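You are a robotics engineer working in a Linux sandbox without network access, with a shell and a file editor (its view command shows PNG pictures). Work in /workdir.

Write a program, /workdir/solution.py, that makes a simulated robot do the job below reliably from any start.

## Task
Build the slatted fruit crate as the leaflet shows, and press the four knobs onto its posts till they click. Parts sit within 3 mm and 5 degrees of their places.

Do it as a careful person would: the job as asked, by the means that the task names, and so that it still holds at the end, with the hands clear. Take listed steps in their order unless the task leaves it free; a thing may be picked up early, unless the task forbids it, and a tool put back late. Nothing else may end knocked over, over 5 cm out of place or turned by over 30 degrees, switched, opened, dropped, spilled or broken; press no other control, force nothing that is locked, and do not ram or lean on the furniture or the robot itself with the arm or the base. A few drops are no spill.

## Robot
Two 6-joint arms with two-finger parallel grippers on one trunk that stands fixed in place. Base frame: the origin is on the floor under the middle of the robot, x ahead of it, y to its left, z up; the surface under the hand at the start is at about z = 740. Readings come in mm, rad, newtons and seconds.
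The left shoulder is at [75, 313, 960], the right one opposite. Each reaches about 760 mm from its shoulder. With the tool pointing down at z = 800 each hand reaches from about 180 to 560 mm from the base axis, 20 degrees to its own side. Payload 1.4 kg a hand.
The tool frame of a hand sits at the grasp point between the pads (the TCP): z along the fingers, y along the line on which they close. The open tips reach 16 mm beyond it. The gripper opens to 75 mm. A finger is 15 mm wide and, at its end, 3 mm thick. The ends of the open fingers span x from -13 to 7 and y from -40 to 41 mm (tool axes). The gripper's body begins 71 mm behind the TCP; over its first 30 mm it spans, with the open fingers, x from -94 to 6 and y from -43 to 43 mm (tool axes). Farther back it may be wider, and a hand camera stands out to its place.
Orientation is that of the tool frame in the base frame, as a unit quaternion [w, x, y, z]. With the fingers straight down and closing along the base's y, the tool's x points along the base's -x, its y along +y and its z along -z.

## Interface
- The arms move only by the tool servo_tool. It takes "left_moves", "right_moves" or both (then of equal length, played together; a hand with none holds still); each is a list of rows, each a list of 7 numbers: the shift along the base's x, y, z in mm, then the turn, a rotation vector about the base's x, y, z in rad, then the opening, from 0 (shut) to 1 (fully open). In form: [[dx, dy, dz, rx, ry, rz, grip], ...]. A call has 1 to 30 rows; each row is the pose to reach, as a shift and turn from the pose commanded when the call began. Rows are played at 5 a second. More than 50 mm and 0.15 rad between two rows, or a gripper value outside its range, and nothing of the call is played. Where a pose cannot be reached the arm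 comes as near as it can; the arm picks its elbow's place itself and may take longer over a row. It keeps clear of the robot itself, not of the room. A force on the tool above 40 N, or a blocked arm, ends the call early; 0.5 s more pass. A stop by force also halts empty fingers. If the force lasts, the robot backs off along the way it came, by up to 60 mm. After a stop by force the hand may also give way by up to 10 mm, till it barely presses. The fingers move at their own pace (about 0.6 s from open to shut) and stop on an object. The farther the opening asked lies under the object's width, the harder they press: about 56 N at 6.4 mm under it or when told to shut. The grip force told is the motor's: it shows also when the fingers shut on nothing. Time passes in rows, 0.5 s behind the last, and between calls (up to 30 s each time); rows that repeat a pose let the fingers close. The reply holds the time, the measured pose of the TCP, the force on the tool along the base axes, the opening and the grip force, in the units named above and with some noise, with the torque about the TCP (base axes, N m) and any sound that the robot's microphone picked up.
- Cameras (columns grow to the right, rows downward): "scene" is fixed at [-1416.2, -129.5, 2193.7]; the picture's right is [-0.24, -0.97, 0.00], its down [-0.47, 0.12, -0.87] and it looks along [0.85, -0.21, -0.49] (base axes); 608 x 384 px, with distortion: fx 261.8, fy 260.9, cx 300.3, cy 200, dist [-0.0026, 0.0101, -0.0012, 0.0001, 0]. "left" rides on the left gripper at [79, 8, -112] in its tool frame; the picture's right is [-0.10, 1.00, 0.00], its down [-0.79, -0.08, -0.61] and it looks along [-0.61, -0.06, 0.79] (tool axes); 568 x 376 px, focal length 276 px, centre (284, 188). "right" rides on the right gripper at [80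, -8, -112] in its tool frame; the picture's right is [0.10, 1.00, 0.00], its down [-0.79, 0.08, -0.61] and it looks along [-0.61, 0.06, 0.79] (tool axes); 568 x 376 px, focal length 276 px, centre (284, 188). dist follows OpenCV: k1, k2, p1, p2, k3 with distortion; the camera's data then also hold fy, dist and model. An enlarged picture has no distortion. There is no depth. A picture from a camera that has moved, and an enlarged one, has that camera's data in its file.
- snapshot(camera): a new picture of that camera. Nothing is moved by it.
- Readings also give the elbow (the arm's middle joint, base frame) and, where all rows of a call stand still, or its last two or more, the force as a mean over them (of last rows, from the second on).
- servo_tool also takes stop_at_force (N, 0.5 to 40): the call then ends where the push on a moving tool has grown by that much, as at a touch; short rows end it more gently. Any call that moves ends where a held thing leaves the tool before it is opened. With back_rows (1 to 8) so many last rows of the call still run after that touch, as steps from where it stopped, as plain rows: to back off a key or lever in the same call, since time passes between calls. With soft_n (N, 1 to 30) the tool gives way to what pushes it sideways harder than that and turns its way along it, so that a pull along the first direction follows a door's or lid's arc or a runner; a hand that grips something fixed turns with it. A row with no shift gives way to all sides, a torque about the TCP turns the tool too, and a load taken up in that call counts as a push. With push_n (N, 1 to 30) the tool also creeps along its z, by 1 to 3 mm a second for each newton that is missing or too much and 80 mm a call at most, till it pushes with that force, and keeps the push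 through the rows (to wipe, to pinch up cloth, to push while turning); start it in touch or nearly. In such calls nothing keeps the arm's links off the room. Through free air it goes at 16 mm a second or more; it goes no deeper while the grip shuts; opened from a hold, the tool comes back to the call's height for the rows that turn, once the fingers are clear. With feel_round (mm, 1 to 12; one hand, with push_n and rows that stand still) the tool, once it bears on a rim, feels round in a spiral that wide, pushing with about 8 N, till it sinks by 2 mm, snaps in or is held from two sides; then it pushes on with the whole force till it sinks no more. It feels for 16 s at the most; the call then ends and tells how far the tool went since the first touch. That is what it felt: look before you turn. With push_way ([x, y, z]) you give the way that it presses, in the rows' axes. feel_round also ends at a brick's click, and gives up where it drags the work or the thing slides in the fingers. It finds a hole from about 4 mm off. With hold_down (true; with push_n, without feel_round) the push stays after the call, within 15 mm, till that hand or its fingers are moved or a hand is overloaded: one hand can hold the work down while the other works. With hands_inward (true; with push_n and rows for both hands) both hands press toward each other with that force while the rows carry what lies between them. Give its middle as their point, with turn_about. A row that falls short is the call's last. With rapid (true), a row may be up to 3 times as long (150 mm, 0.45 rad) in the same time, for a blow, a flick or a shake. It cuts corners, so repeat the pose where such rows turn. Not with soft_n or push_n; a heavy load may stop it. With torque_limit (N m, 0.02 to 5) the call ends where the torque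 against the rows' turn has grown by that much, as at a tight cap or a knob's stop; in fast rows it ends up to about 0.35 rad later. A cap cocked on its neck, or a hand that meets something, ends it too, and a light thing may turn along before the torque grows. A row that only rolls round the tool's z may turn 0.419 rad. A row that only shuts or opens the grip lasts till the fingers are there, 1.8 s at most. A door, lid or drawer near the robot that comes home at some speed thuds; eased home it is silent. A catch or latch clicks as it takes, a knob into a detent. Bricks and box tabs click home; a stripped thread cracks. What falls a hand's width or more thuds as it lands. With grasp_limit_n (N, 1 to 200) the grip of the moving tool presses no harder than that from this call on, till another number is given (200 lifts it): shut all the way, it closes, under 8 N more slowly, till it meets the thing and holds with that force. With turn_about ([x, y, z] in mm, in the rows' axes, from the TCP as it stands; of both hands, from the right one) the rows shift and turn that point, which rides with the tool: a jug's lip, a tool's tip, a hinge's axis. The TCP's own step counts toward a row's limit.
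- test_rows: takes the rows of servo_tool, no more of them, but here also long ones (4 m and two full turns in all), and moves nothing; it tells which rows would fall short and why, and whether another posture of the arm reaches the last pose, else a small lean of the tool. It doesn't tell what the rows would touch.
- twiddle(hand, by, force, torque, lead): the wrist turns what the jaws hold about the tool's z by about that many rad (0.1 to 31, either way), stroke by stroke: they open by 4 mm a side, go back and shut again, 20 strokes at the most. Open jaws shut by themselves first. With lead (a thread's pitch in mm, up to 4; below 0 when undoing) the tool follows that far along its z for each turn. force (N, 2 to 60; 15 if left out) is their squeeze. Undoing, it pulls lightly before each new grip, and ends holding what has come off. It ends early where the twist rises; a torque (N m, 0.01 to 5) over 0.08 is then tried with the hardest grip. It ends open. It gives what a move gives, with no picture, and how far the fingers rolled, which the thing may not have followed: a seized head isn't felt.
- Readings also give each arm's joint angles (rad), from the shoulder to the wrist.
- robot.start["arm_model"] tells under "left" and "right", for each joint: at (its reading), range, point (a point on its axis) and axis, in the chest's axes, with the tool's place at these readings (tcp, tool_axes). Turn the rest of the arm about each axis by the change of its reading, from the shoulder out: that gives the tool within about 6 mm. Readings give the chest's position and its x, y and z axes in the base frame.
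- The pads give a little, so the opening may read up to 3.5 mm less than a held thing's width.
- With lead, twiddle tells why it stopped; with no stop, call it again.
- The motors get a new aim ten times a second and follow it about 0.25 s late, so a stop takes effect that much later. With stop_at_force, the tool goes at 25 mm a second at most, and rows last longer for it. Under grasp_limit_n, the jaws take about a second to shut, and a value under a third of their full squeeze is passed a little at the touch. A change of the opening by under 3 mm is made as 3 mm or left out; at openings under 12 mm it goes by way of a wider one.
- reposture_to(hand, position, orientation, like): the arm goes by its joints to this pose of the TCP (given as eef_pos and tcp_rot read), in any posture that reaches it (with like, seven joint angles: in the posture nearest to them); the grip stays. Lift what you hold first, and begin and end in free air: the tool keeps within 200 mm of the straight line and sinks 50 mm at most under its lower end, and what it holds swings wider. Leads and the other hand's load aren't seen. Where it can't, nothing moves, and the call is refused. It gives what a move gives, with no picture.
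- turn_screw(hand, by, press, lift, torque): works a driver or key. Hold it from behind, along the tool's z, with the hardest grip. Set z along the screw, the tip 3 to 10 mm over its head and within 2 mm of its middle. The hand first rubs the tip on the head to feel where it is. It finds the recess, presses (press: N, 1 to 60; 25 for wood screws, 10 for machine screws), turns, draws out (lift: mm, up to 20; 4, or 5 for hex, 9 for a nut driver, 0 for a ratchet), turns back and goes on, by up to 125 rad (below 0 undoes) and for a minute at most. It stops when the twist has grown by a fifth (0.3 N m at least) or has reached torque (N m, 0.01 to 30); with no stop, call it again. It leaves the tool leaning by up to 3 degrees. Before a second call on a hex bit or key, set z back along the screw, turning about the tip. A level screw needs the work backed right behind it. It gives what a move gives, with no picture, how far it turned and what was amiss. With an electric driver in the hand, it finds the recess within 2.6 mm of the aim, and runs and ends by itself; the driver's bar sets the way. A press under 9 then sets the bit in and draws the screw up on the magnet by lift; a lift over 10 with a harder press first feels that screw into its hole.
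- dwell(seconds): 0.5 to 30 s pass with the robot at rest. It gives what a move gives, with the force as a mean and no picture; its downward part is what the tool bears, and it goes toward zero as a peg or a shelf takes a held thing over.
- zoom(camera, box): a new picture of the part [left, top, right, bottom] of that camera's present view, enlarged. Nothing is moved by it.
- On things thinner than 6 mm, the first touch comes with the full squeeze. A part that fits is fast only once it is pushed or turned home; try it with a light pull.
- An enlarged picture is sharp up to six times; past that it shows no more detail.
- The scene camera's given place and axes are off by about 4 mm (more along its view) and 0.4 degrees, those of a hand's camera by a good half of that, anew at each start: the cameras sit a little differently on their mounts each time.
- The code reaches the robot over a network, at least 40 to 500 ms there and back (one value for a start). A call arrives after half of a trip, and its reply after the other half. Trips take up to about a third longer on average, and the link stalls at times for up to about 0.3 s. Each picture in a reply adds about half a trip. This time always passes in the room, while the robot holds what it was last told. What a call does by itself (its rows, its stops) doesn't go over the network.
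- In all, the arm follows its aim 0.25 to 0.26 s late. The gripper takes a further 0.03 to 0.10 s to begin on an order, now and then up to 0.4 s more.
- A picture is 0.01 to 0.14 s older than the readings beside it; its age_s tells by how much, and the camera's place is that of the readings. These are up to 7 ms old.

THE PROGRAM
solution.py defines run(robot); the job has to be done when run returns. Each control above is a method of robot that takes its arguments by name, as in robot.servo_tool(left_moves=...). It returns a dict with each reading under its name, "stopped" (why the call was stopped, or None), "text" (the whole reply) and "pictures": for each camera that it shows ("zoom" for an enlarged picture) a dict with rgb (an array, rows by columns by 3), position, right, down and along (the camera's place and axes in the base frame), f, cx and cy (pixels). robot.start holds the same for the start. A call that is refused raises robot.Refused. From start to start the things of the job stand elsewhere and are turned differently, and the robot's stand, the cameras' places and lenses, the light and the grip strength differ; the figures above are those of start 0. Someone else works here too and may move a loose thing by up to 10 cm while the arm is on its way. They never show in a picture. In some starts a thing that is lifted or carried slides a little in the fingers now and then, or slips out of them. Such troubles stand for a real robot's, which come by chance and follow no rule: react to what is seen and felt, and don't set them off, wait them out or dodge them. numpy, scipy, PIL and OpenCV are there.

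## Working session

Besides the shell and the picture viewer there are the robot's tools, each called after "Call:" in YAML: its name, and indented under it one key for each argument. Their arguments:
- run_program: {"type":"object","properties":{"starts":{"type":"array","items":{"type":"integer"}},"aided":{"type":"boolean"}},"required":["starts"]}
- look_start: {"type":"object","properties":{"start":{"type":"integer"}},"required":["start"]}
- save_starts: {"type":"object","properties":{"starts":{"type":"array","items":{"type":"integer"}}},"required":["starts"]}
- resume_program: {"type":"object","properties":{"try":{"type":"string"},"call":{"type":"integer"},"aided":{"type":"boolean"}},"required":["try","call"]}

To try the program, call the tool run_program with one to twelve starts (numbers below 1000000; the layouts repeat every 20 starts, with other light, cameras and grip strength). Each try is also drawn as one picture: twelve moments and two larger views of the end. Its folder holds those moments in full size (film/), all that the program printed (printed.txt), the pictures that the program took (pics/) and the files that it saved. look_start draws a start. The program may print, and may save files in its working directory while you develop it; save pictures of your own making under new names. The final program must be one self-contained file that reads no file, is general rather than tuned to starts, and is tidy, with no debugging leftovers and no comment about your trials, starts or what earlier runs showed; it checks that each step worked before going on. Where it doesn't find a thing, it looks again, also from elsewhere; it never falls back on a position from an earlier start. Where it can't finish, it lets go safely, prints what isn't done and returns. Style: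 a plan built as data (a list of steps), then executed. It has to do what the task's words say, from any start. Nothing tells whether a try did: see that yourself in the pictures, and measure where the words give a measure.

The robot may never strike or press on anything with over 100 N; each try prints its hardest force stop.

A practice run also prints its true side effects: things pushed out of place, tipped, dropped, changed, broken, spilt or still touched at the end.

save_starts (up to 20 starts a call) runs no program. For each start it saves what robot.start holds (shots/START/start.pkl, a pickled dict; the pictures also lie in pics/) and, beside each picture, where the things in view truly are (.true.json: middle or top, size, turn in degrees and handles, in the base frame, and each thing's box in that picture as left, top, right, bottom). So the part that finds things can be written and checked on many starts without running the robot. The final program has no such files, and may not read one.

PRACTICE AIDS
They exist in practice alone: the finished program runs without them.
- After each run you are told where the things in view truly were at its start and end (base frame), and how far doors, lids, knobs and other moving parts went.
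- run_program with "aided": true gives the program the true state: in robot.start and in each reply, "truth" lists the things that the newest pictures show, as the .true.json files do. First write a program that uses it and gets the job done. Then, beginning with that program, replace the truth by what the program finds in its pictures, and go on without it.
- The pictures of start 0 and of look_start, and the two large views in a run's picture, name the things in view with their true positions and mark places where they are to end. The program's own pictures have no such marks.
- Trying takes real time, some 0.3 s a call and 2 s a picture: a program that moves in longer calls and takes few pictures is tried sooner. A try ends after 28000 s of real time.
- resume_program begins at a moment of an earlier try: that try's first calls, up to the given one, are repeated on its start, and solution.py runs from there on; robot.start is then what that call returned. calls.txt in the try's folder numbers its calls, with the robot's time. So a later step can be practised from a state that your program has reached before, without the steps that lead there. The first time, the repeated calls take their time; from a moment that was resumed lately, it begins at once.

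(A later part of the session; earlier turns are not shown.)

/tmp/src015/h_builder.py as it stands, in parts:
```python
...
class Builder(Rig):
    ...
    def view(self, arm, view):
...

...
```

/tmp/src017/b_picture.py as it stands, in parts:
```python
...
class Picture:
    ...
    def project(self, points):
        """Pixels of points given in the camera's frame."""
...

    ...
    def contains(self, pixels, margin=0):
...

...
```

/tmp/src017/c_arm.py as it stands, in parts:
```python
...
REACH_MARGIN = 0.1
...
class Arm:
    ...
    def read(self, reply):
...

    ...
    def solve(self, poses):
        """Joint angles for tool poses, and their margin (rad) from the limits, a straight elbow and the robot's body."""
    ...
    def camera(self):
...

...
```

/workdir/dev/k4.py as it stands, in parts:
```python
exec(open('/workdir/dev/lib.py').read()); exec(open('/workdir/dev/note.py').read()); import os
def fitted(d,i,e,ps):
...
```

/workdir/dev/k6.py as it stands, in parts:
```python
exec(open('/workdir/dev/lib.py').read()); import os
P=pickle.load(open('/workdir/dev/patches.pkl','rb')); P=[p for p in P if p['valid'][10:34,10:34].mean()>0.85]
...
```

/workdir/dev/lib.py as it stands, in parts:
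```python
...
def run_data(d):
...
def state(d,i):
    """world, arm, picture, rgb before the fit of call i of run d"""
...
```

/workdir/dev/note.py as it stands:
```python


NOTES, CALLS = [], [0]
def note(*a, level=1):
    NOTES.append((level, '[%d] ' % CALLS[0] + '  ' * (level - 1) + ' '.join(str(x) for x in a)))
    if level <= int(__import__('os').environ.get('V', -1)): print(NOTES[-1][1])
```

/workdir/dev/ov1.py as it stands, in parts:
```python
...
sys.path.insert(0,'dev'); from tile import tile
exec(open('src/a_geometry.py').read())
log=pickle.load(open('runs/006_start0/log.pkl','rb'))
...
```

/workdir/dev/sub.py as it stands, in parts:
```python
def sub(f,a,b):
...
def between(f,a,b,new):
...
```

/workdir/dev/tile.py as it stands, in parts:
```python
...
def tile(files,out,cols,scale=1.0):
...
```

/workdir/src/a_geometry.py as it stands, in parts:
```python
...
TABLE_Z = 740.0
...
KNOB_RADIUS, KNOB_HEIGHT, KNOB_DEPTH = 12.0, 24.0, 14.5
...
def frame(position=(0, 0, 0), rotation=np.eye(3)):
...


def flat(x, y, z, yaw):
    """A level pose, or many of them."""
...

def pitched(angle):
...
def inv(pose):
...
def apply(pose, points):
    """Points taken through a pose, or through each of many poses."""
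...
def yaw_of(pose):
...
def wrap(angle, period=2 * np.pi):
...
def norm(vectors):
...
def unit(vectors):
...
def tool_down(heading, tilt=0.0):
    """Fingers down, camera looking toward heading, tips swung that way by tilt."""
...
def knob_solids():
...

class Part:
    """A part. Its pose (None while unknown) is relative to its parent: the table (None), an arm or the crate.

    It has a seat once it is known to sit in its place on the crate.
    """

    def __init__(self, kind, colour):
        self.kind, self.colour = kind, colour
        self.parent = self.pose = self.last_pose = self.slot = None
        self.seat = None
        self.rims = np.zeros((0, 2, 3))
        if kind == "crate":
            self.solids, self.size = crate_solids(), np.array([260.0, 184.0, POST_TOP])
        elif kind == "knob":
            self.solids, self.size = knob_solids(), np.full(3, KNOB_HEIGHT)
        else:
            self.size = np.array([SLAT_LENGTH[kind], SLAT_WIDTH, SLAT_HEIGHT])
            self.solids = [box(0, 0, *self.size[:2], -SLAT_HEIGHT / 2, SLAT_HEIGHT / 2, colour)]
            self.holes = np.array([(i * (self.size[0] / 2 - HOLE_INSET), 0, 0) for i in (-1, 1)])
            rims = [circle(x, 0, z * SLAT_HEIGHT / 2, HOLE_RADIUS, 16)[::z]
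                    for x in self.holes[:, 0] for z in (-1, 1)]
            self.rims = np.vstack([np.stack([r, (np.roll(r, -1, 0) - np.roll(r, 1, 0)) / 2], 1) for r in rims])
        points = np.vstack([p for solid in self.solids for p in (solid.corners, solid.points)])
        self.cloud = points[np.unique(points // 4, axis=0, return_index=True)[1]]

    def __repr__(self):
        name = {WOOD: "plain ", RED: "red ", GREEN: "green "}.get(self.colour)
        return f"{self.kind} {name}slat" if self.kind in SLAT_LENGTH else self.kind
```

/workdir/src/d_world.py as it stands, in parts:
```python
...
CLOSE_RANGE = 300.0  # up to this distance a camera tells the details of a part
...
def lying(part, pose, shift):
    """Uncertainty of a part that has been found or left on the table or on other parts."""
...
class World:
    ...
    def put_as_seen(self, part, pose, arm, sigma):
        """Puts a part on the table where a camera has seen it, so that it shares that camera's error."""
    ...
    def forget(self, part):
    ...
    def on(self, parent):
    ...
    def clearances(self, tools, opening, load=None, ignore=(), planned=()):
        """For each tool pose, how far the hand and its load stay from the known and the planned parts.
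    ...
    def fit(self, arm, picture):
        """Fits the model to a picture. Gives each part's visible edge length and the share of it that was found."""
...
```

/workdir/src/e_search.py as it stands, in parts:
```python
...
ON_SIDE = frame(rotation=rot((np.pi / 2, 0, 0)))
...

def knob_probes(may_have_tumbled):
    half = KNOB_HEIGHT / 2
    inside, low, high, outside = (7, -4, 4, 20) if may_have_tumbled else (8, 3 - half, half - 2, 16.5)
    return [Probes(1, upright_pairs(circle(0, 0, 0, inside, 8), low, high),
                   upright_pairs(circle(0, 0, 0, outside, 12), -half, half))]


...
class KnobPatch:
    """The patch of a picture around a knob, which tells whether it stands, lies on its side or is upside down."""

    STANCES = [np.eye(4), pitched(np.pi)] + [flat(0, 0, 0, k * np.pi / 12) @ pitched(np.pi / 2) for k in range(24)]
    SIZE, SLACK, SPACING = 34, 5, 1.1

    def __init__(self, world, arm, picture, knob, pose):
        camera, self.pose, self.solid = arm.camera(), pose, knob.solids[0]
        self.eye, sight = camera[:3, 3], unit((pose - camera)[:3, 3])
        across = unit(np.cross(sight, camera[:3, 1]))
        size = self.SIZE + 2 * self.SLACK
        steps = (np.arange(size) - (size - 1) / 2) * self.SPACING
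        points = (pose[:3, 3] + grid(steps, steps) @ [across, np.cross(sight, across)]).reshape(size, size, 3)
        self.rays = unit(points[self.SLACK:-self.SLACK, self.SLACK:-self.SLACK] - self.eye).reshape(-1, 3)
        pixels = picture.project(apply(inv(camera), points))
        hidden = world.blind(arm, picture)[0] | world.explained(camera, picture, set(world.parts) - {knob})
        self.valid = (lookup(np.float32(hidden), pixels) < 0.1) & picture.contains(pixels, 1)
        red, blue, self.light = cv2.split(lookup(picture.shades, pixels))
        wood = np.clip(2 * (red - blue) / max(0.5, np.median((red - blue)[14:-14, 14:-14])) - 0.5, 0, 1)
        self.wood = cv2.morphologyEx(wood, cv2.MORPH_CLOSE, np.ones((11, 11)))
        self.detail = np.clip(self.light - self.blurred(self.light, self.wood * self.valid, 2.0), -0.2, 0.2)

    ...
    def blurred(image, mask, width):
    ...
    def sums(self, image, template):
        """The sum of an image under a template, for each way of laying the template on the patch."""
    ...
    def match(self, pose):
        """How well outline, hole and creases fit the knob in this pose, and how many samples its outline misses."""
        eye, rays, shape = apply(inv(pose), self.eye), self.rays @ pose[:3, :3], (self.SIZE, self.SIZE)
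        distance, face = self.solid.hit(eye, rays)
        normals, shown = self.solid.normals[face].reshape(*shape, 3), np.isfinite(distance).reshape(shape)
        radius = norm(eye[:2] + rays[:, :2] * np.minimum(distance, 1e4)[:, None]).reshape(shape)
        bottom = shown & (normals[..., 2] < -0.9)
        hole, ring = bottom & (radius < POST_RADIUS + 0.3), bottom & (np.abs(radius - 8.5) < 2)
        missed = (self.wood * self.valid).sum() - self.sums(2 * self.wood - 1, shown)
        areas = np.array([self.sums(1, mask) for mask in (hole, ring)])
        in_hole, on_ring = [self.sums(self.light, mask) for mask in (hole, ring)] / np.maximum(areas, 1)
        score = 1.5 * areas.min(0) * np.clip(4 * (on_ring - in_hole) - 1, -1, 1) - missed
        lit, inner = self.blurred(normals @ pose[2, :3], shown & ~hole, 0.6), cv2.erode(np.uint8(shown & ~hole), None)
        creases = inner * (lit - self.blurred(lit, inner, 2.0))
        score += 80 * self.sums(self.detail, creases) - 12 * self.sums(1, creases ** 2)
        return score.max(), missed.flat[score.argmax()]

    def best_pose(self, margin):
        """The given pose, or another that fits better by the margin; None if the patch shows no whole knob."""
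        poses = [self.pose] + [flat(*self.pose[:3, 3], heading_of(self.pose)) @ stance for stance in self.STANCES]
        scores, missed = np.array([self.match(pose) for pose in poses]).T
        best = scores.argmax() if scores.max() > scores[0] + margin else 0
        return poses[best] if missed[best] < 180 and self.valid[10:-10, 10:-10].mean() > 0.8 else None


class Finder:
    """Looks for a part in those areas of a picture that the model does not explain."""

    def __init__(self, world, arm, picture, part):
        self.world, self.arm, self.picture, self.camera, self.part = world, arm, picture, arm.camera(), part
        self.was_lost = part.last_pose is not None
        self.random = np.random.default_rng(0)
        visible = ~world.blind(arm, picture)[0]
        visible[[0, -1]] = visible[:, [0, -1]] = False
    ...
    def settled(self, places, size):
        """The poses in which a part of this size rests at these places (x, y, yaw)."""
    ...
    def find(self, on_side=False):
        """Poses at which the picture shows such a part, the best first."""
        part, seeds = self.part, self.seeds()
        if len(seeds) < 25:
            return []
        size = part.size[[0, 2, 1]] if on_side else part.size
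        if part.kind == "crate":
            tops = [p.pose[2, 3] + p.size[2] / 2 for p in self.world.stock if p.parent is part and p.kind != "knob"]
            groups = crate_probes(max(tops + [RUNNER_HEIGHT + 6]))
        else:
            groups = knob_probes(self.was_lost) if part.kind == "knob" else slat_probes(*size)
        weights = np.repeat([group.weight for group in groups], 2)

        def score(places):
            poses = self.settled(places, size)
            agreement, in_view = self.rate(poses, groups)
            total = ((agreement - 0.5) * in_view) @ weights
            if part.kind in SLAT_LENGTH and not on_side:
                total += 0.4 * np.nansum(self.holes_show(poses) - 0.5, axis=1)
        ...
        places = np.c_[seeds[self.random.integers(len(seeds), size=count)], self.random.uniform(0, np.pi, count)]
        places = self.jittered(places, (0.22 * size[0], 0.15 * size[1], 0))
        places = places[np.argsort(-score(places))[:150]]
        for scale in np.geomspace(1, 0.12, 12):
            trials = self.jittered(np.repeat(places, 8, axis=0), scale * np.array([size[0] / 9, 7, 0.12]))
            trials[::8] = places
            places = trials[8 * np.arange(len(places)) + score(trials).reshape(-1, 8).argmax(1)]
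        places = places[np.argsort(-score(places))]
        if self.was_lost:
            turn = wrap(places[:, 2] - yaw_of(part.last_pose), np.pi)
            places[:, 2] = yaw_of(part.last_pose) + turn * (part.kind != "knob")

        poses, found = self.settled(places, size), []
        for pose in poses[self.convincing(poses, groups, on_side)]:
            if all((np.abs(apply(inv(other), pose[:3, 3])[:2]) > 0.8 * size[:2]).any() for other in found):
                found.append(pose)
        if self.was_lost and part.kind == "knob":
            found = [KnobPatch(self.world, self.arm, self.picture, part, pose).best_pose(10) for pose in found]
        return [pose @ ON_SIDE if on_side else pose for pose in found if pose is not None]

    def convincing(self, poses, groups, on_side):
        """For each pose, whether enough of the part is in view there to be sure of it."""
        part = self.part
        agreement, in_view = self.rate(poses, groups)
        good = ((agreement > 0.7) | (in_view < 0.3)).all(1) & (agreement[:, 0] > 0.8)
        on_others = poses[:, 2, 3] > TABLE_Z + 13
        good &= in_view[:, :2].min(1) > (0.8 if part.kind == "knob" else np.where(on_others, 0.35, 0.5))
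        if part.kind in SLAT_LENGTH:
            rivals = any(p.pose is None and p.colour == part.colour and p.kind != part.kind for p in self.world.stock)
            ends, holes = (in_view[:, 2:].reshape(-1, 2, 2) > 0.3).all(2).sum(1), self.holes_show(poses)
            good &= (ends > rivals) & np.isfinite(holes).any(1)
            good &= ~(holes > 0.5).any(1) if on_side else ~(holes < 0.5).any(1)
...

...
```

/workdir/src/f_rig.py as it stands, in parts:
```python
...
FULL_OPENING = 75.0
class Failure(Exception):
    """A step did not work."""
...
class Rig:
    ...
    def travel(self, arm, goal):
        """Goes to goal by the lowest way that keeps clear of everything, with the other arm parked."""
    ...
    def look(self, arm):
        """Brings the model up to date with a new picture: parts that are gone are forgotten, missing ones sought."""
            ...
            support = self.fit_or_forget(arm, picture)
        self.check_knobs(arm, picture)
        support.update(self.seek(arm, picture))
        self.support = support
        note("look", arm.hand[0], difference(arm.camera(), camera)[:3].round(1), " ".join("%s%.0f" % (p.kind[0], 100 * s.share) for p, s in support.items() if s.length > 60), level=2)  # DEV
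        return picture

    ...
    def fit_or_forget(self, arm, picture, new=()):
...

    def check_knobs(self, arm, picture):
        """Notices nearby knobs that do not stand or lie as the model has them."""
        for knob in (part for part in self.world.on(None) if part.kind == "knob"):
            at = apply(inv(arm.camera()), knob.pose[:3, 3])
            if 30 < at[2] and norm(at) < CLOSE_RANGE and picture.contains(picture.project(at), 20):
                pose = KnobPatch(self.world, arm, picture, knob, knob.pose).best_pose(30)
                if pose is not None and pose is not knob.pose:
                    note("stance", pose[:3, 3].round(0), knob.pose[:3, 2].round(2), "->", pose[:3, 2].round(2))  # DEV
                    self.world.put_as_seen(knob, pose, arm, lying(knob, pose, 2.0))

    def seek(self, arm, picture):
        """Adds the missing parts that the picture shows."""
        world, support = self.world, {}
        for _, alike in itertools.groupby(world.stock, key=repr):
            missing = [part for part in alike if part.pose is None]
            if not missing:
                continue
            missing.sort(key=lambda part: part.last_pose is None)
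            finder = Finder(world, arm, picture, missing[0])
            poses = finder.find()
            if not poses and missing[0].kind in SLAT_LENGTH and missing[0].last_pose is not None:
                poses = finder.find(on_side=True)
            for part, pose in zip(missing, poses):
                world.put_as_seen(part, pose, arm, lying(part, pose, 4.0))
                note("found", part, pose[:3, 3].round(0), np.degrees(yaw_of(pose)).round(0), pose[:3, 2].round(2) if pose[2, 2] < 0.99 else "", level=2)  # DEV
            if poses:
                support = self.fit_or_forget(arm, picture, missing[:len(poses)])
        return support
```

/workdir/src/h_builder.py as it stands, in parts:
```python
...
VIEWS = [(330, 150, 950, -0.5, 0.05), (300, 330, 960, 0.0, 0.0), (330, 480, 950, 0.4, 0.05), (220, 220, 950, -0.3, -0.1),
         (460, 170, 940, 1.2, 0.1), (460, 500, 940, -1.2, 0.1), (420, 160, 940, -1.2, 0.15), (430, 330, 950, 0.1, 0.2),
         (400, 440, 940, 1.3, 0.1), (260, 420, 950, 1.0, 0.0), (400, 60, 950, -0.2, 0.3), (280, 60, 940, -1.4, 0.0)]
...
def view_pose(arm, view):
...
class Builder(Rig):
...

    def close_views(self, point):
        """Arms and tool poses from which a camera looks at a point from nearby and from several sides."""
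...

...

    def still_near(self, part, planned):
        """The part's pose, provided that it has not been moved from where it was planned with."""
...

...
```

View /workdir/dev/t.png

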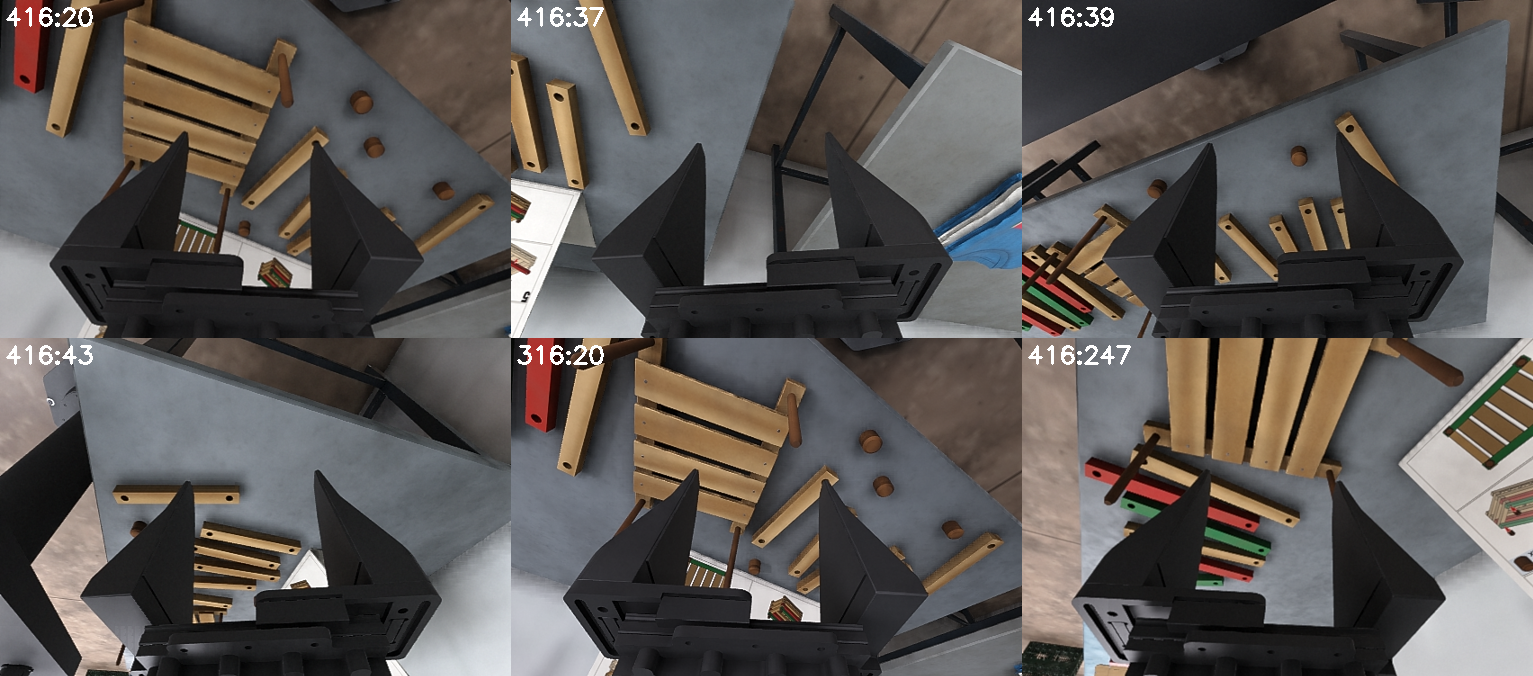

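```bash
cd /workdir && export OMP_NUM_THREADS=1 OPENBLAS_NUM_THREADS=1; cat > dev/k10.py <<'EOF'
exec(open('/workdir/dev/lib.py').read()); exec(open('/workdir/dev/note.py').read())
C=[(402,112,401,203),(402,114,399,199),(402,122,399,201),(402,151,542,340),(402,158,399,200),(402,158,541,341),(402,231,568,348),(402,233,568,348),(402,235,568,348),(405,105,417,641*-1),(405,109,416,-642),(405,174,427,465),(405,178,428,466),(405,299,415,428),(405,301,415,428),(405,303,415,428),(410,130,370,241),(410,166,372,242),(410,208,395,351),(410,210,395,351)]
def one(c):
    s,i,x,y=c; d='018_start%d'%s; _,st=run_data(d); i=min(k for k in st if k>=i); W,arm,pic,rgb=state(d,i); W.fit(arm,pic)
    k=min((p for p in W.stock if p.kind=='knob'),key=lambda p:norm(p.pose[:2,3]-(x,y)) if p.pose is not None else 30)
    pose=k.pose if k.pose is not None else flat(x,y,752,0); P=KnobPatch(W,arm,pic,k,pose); poses=[frame(pose[:3,3])@q for q in P.STANCES]; sc=np.array([P.match(q) for q in poses]); b=2+sc[2:,0].argmax()
    at=apply(inv(arm.camera()),pose[:3,3]); px=pic.project(at); h=int(26*276/at[2]*1.1); c=cv2.getRectSubPix(np.ascontiguousarray(rgb[:,:,::-1]),(2*h,2*h),tuple(px)); im=cv2.resize(np.clip(c*1.5,0,255).astype(np.uint8),(150,150),interpolation=cv2.INTER_CUBIC)
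    tip=pic.project(apply(inv(arm.camera())@poses[b],(0,0,20)))-px; cv2.arrowedLine(im,(75,75),tuple((75+tip*75/h).astype(int)),(0,255,0),1)
    im=np.vstack([im,cv2.resize(np.dstack([P.wood*P.valid*255,P.wood*255,P.wood*255]).astype(np.uint8),(150,150))[::1]]) 
    for n,t in enumerate(['%d:%d d%d'%(s,i,norm(at))]): cv2.putText(im,t,(1,12),0,0.45,(0,255,255))
    for n,t in enumerate(['up %d dn %d'%tuple(sc[:2,0]),'sd %d op %d'%(sc[b,0],sc[2+(b+10)%24,0])]): cv2.putText(im,t,(1,165+14*n),0,0.45,(0,0,255))
    return im
from multiprocessing import Pool
tile(Pool(2).map(one,C,3),'/workdir/dev/t.png',10)
EOF
python3 dev/k10.py
```

```text
(no output)
```

View /workdir/dev/t.png

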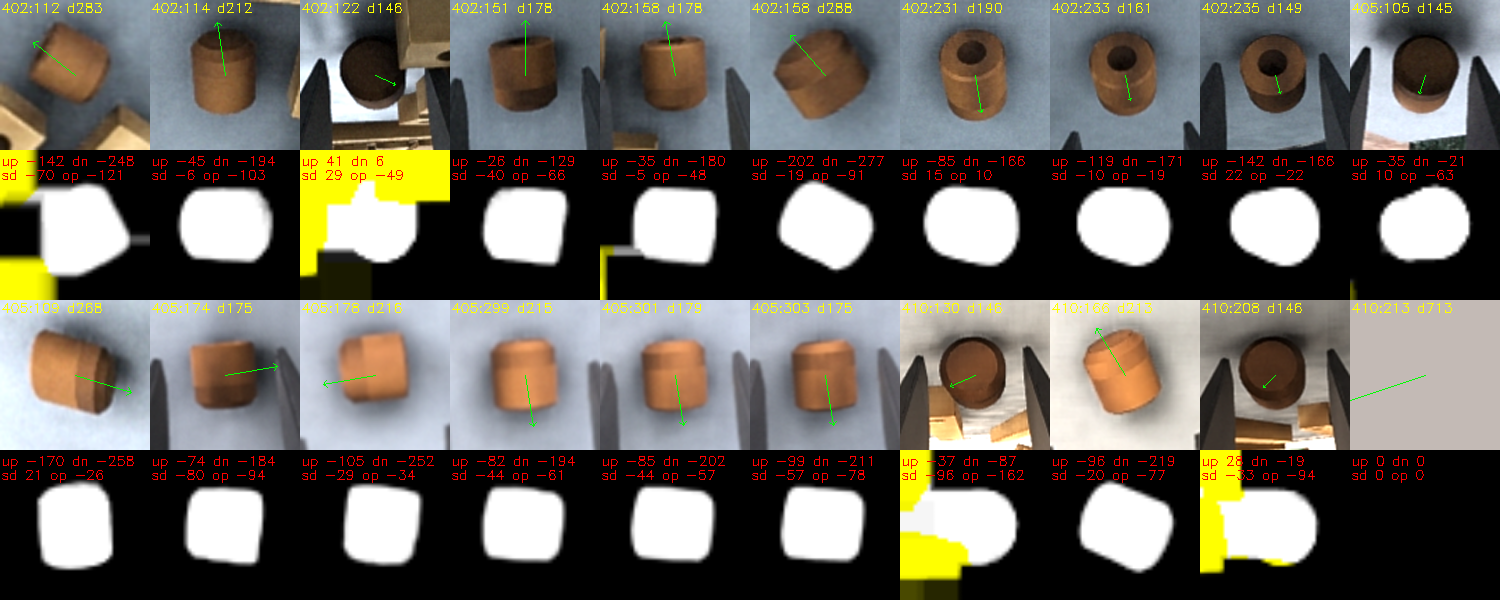

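```bash
cd /workdir && export OMP_NUM_THREADS=1 OPENBLAS_NUM_THREADS=1; cat > /tmp/e.py <<'EOF'
exec(open('/workdir/dev/sub.py').read())
sub('a_geometry.py','''class Part:
''','''# A knob stands, is upside down, or lies on its side in one of many directions.
STANCES = np.array([np.eye(4), pitched(np.pi), *flat(0, 0, 0, np.arange(24) * np.pi / 12) @ pitched(np.pi / 2)])
CERTAIN = 150.0  # the largest lead of one stance's odds over another's


def unlike_stances(pose):
    return STANCES[:, :3, 2] @ pose[:3, 2] < 0.8


class Part:
''')
sub('a_geometry.py','''            self.solids, self.size = knob_solids(), np.full(3, KNOB_HEIGHT)
''','''            self.solids, self.size = knob_solids(), np.full(3, KNOB_HEIGHT)
            self.odds = -CERTAIN * unlike_stances(np.eye(4))
''')
between('e_search.py','''    STANCES = [np.eye(4)''','''    SIZE, SLACK''','')
sub('e_search.py','''camera, self.pose, self.solid = arm.camera(), pose, knob.solids[0]''','''camera, self.centre, self.solid = arm.camera(), pose[:3, 3], knob.solids[0]''')
sub('e_search.py','''wood = np.clip(2 * (red - blue) / max(0.5, np.median((red - blue)[14:-14, 14:-14])) - 0.5, 0, 1)''','''wood = np.clip(3 * (red - blue) / max(0.5, np.median((red - blue)[14:-14, 14:-14])) - 1.2, 0, 1)''')
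between('e_search.py','''        missed = (self.wood''','''class Finder:''','''        areas = np.array([self.sums(1, mask) for mask in (hole, ring)])
        in_hole, on_ring = [self.sums(self.light, mask) for mask in (hole, ring)] / np.maximum(areas, 1)
        score = self.sums(2 * self.wood - 1, shown) + 2 * areas.min(0) * np.clip(6 * (on_ring - in_hole) - 1, -1, 1)
        lit, inner = self.blurred(normals @ pose[2, :3], shown & ~hole, 0.6), cv2.erode(np.uint8(shown & ~hole), None)
        creases = inner * (lit - self.blurred(lit, inner, 2.0))
        score += 80 * self.sums(self.detail, creases) - 12 * self.sums(1, creases ** 2)
        around = cv2.dilate(np.uint8(shown), None, iterations=4) & ~shown
        return score.max(), (self.sums(1 - self.wood, shown) + self.sums(self.wood, around)).flat[score.argmax()]

    def odds(self):
        """How well each of the STANCES fits; None if the patch does not show a whole knob."""
        if self.valid[10:-10, 10:-10].mean() < 0.8:
            return None
        scores, missed = np.array([self.match(frame(self.centre) @ stance) for stance in STANCES]).T
        self.missed = missed[scores.argmax()]  # DEV
        return scores if missed[scores.argmax()] < 140 else None


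''')
between('e_search.py','''        if self.was_lost:
            turn =''','    def convincing','''        if self.was_lost:
            places[:, 2] = yaw_of(part.last_pose) + wrap(places[:, 2] - yaw_of(part.last_pose), np.pi)

        poses, found = self.settled(places, size), []
        for pose in poses[self.convincing(poses, groups, on_side)]:
            if all((np.abs(apply(inv(other), pose[:3, 3])[:2]) > 0.8 * size[:2]).any() for other in found):
                found.append(pose)
        if self.was_lost and part.kind == "knob":
            return list(self.with_stances(found))
        return [pose @ ON_SIDE if on_side else pose for pose in found]

    def with_stances(self, poses):
        """Those of the poses that show a knob, turned the way it seems to stand or lie."""
        for pose in poses:
            odds = KnobPatch(self.world, self.arm, self.picture, self.part, pose).odds()
            if odds is not None:
                upright = odds[0] > odds.max() - 10
                yield flat(*pose[:3, 3], yaw_of(self.part.last_pose)) if upright else frame(pose[:3, 3]) @ STANCES[odds.argmax()]

''')
# probes: tight ones first, round ones for a tumbled knob
sub('e_search.py','''def knob_probes(may_have_tumbled):''','''def knob_probes(on_side):''')
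sub('e_search.py','''if may_have_tumbled else''','''if on_side else''')
sub('e_search.py','''knob_probes(self.was_lost)''','''knob_probes(on_side)''')
between('f_rig.py','''    def check_knobs(''',None,'''    def check_knobs(self, arm, picture):
        """Weighs how the knobs stand or lie which this picture shows from nearby and at a slant."""
        for knob in (part for part in self.world.on(None) if part.kind == "knob"):
            sight = (knob.pose - arm.camera())[:3, 3]
            pixel = picture.project(sight @ arm.camera()[:3, :3])
            if norm(sight) < CLOSE_RANGE and 0.5 < -unit(sight)[2] < 0.95 and picture.contains(pixel, 20):
                odds = KnobPatch(self.world, arm, picture, knob, knob.pose).odds()
                if odds is not None:
                    knob.odds = np.maximum(knob.odds + odds - (knob.odds + odds).max(), -CERTAIN)
                    note("odds", knob.pose[:3, 3].round(0), knob.pose[:3, 2].round(1), round(odds[~unlike_stances(knob.pose)].max() - odds[unlike_stances(knob.pose)].max()), level=2)  # DEV
                    if unlike_stances(knob.pose)[knob.odds.argmax()]:
                        pose = frame(knob.pose[:3, 3]) @ STANCES[knob.odds.argmax()]
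                        note("stance", pose[:3, 3].round(0), knob.pose[:3, 2].round(2), "->", pose[:3, 2].round(2))  # DEV
                        self.world.put_as_seen(knob, pose, arm, lying(knob, pose, 2.0))

    def seek(self, arm, picture):
        """Adds the missing parts that the picture shows."""
        world, support = self.world, {}
        for _, alike in itertools.groupby(world.stock, key=repr):
            missing = sorted((part for part in alike if part.pose is None), key=lambda part: part.last_pose is None)
            if not missing:
                continue
            finder = Finder(world, arm, picture, missing[0])
            poses = finder.find()
            if not poses and finder.was_lost and missing[0].kind != "crate":
                poses = finder.find(on_side=True)
            hints = {part: part.last_pose for part in missing[:len(poses)]}
            for part, pose in zip(hints, poses):
                world.put_as_seen(part, pose, arm, lying(part, pose, 4.0))
                if part.kind == "knob" and finder.was_lost:
                    part.odds = -20.0 * unlike_stances(pose)
                note("found", part, pose[:3, 3].round(0), np.degrees(yaw_of(pose)).round(0), pose[:3, 2].round(2) if pose[2, 2] < 0.99 else "", level=2)  # DEV
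            if poses:
                support = self.fit_or_forget(arm, picture, list(hints))
            for part, hint in hints.items():
                part.last_pose = hint
        return support
''')
sub('f_rig.py','''        self.check_knobs(arm, picture)
        support.update(self.seek(arm, picture))
''','''        support.update(self.seek(arm, picture))
        self.check_knobs(arm, picture)
''')
between('h_builder.py','''    def close_views(self, point):''','''    def still_near''','''    def close_views(self, point, distances=(150, 210), tilts=(0, 0.35, -0.3, 0.6)):
        """Arms and tool poses from which a camera looks at a point from nearby and from several sides."""
        for arm, turn in itertools.product(sorted(self.arms, key=lambda a: norm(a.shoulder - point)), (0, 1.2, -1.2)):
            x, y, _ = point - arm.shoulder
            for distance, tilt in itertools.product(distances, tilts):
                tool = frame(point, tool_down(np.arctan2(y, x) + turn, tilt)) @ frame((0, 0, -distance))
                if arm.solve(tool)[1] > REACH_MARGIN and self.world.clearances([tool], FULL_OPENING)[0] > 25:
                    yield arm, tool
                    break

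    def views_for(self, part):
        """Arms and tool poses from which to look for a part, the most promising first."""
        views = [(arm, view_pose(arm, view)) for arm, view in itertools.product(self.arms, VIEWS[::-1])]
        if part.last_pose is not None:
            point = np.r_[part.last_pose[:2, 3], TABLE_Z]
            views.sort(key=lambda view: norm(apply(view[1], (-90, 0, 200)) - point) + 150 * (view[0] not in self.out))
            if not any(arm.load for arm in self.arms):
                yield from self.close_views(point)
        yield from views

    def in_doubt(self, part):
        """Whether a part is missing, or is a knob of which it is not clear how it stands or lies."""
        if part.pose is None or part.kind != "knob" or part.parent or any(arm.load for arm in self.arms):
            return part.pose is None
        return part.odds[unlike_stances(part.pose)].max() > -0.7 * CERTAIN

    def inspect(self, knob):
        """Looks at a knob from several sides until it is clear how it stands or lies, or as clear as can be."""
        for arm, tool in self.close_views(knob.pose[:3, 3], (90, 130, 165), (0.35, 0.15, 0.6, 0)):
            self.travel(arm, tool)
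            self.look(arm)
            if knob.pose is None or not self.in_doubt(knob):
                return
        knob.odds = -CERTAIN * unlike_stances(knob.pose)

    def find_missing(self):
        """Looks from one place after another until every part is found. If that fails, all are to be found anew."""
        searches = {part: self.views_for(part) for part in self.world.stock}
        while doubtful := list(filter(self.in_doubt, self.world.stock)):
            if doubtful[0].pose is not None:
                self.inspect(doubtful[0])
            elif view := next(searches[doubtful[0]], None):
                self.travel(*view)
                self.look(view[0])
            else:
                for part in self.world.on(None):
                    self.world.forget(part)
                raise Failure(f"the {doubtful[0]} is nowhere to be seen")

''')
EOF
python3 /tmp/e.py; sed -i 's/for q in P.STANCES/for q in STANCES/; s/sc=np.array(\[P.match(q) for q in poses\]);/sc=np.array([P.match(q) for q in poses]); e=-unit(pose[:3,3]-P.eye)[2];/; '"s/'sd %d op %d'%(sc\[b,0\],sc\[2+(b+10)%24,0\])/'sd %d op %d'%(sc[b,0],sc[unlike_stances(poses[b])\&(np.arange(26)>1),0].max()),'e%.2f m%d'%(e,sc[sc[:,0].argmax(),1])/" dev/k10.py; python3 dev/k10.py
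```

```text
(no output)
```

View /workdir/dev/t.png

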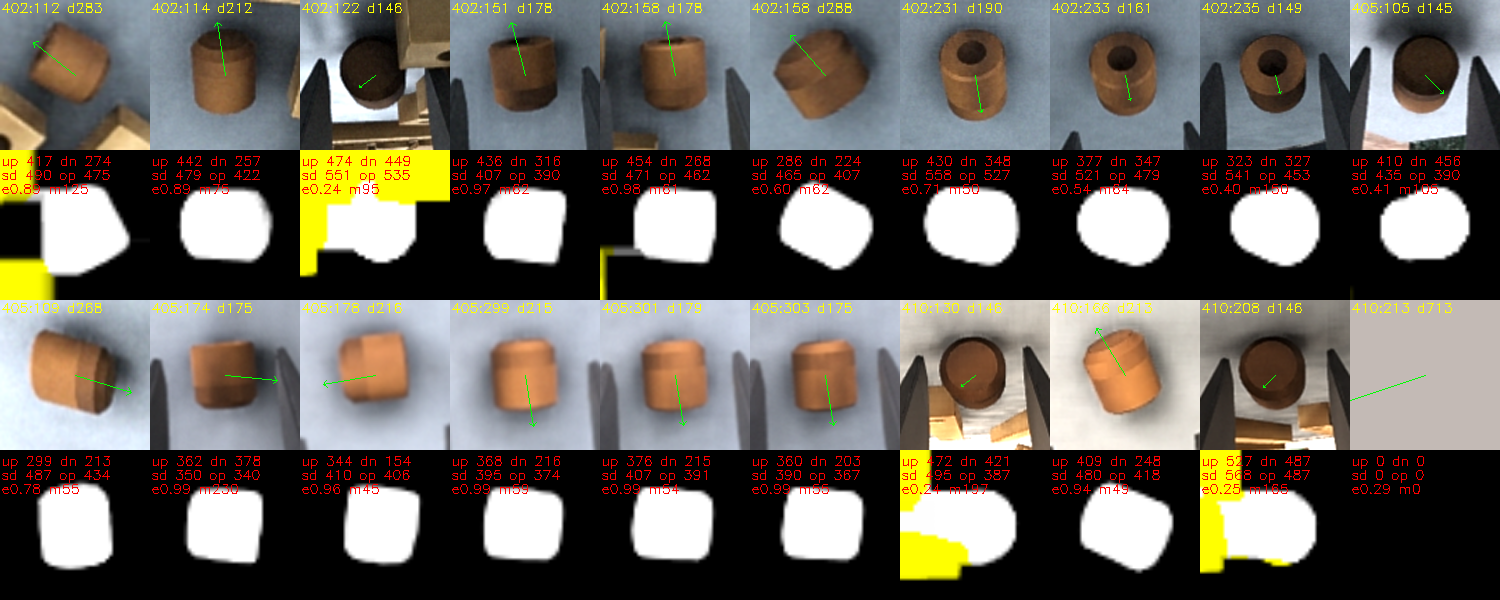

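```bash
cd /workdir && wc -l src/* && ls dev runs | head -120
```

```text
   259 src/a_geometry.py
    93 src/b_picture.py
   119 src/c_arm.py
   383 src/d_world.py
   296 src/e_search.py
   234 src/f_rig.py
   390 src/g_planner.py
   493 src/h_builder.py
    10 src/z_run.py
  2277 total
dev:
base0.py
build.py
calib.py
cams1.pkl
cams4.pkl
cams6.pkl
classes.py
colours.py
det1.py
dry.py
dry2.py
dry3.py
edges.json
edges.py
fit1.py
fitshow.py
k10.py
k2.py
k3.py
k4.py
k5.py
k6.py
k7.py
k8.py
k9.py
kin.py
knobset.pkl
knobset.py
layouts.png
layouts.py
lib.py
motion1.py
note.py
ov0.py
ov1.py
patches.pkl
probe1.py
raw.py
recorder.py
refit.py
render.py
replay.py
resume.py
seek.py
show.py
snap.py
sub.py
surveys.py
t.png
t2.png
table_extent.py
tile.py
tips.py
x_drop.py
x_inject.py
x_keepout.py
x_knob.py
x_tumble.py

runs:
002_start1
003_start0
004_start0
004_start1
004_start1002
004_start2
004_start20
004_start3
004_start4
004_start41
004_start5
004_start6
004_start7
004_start77773
005_start0
006_start0
007_start1
007_start4
007_start6
008_start2
009_start7
010_start1
011_start1
012_start1
013_start100
013_start103
013_start110
013_start117
014_start103
015_start200
015_start202
015_start203
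015_start204
015_start205
015_start206
015_start208
015_start209
015_start211
015_start212
015_start213
015_start214
016_start202
016_start208
016_start212
017_start301
017_start305
017_start307
017_start310
017_start315
017_start316
017_start318
017_start319
018_start402
018_start405
018_start410
018_start416
```

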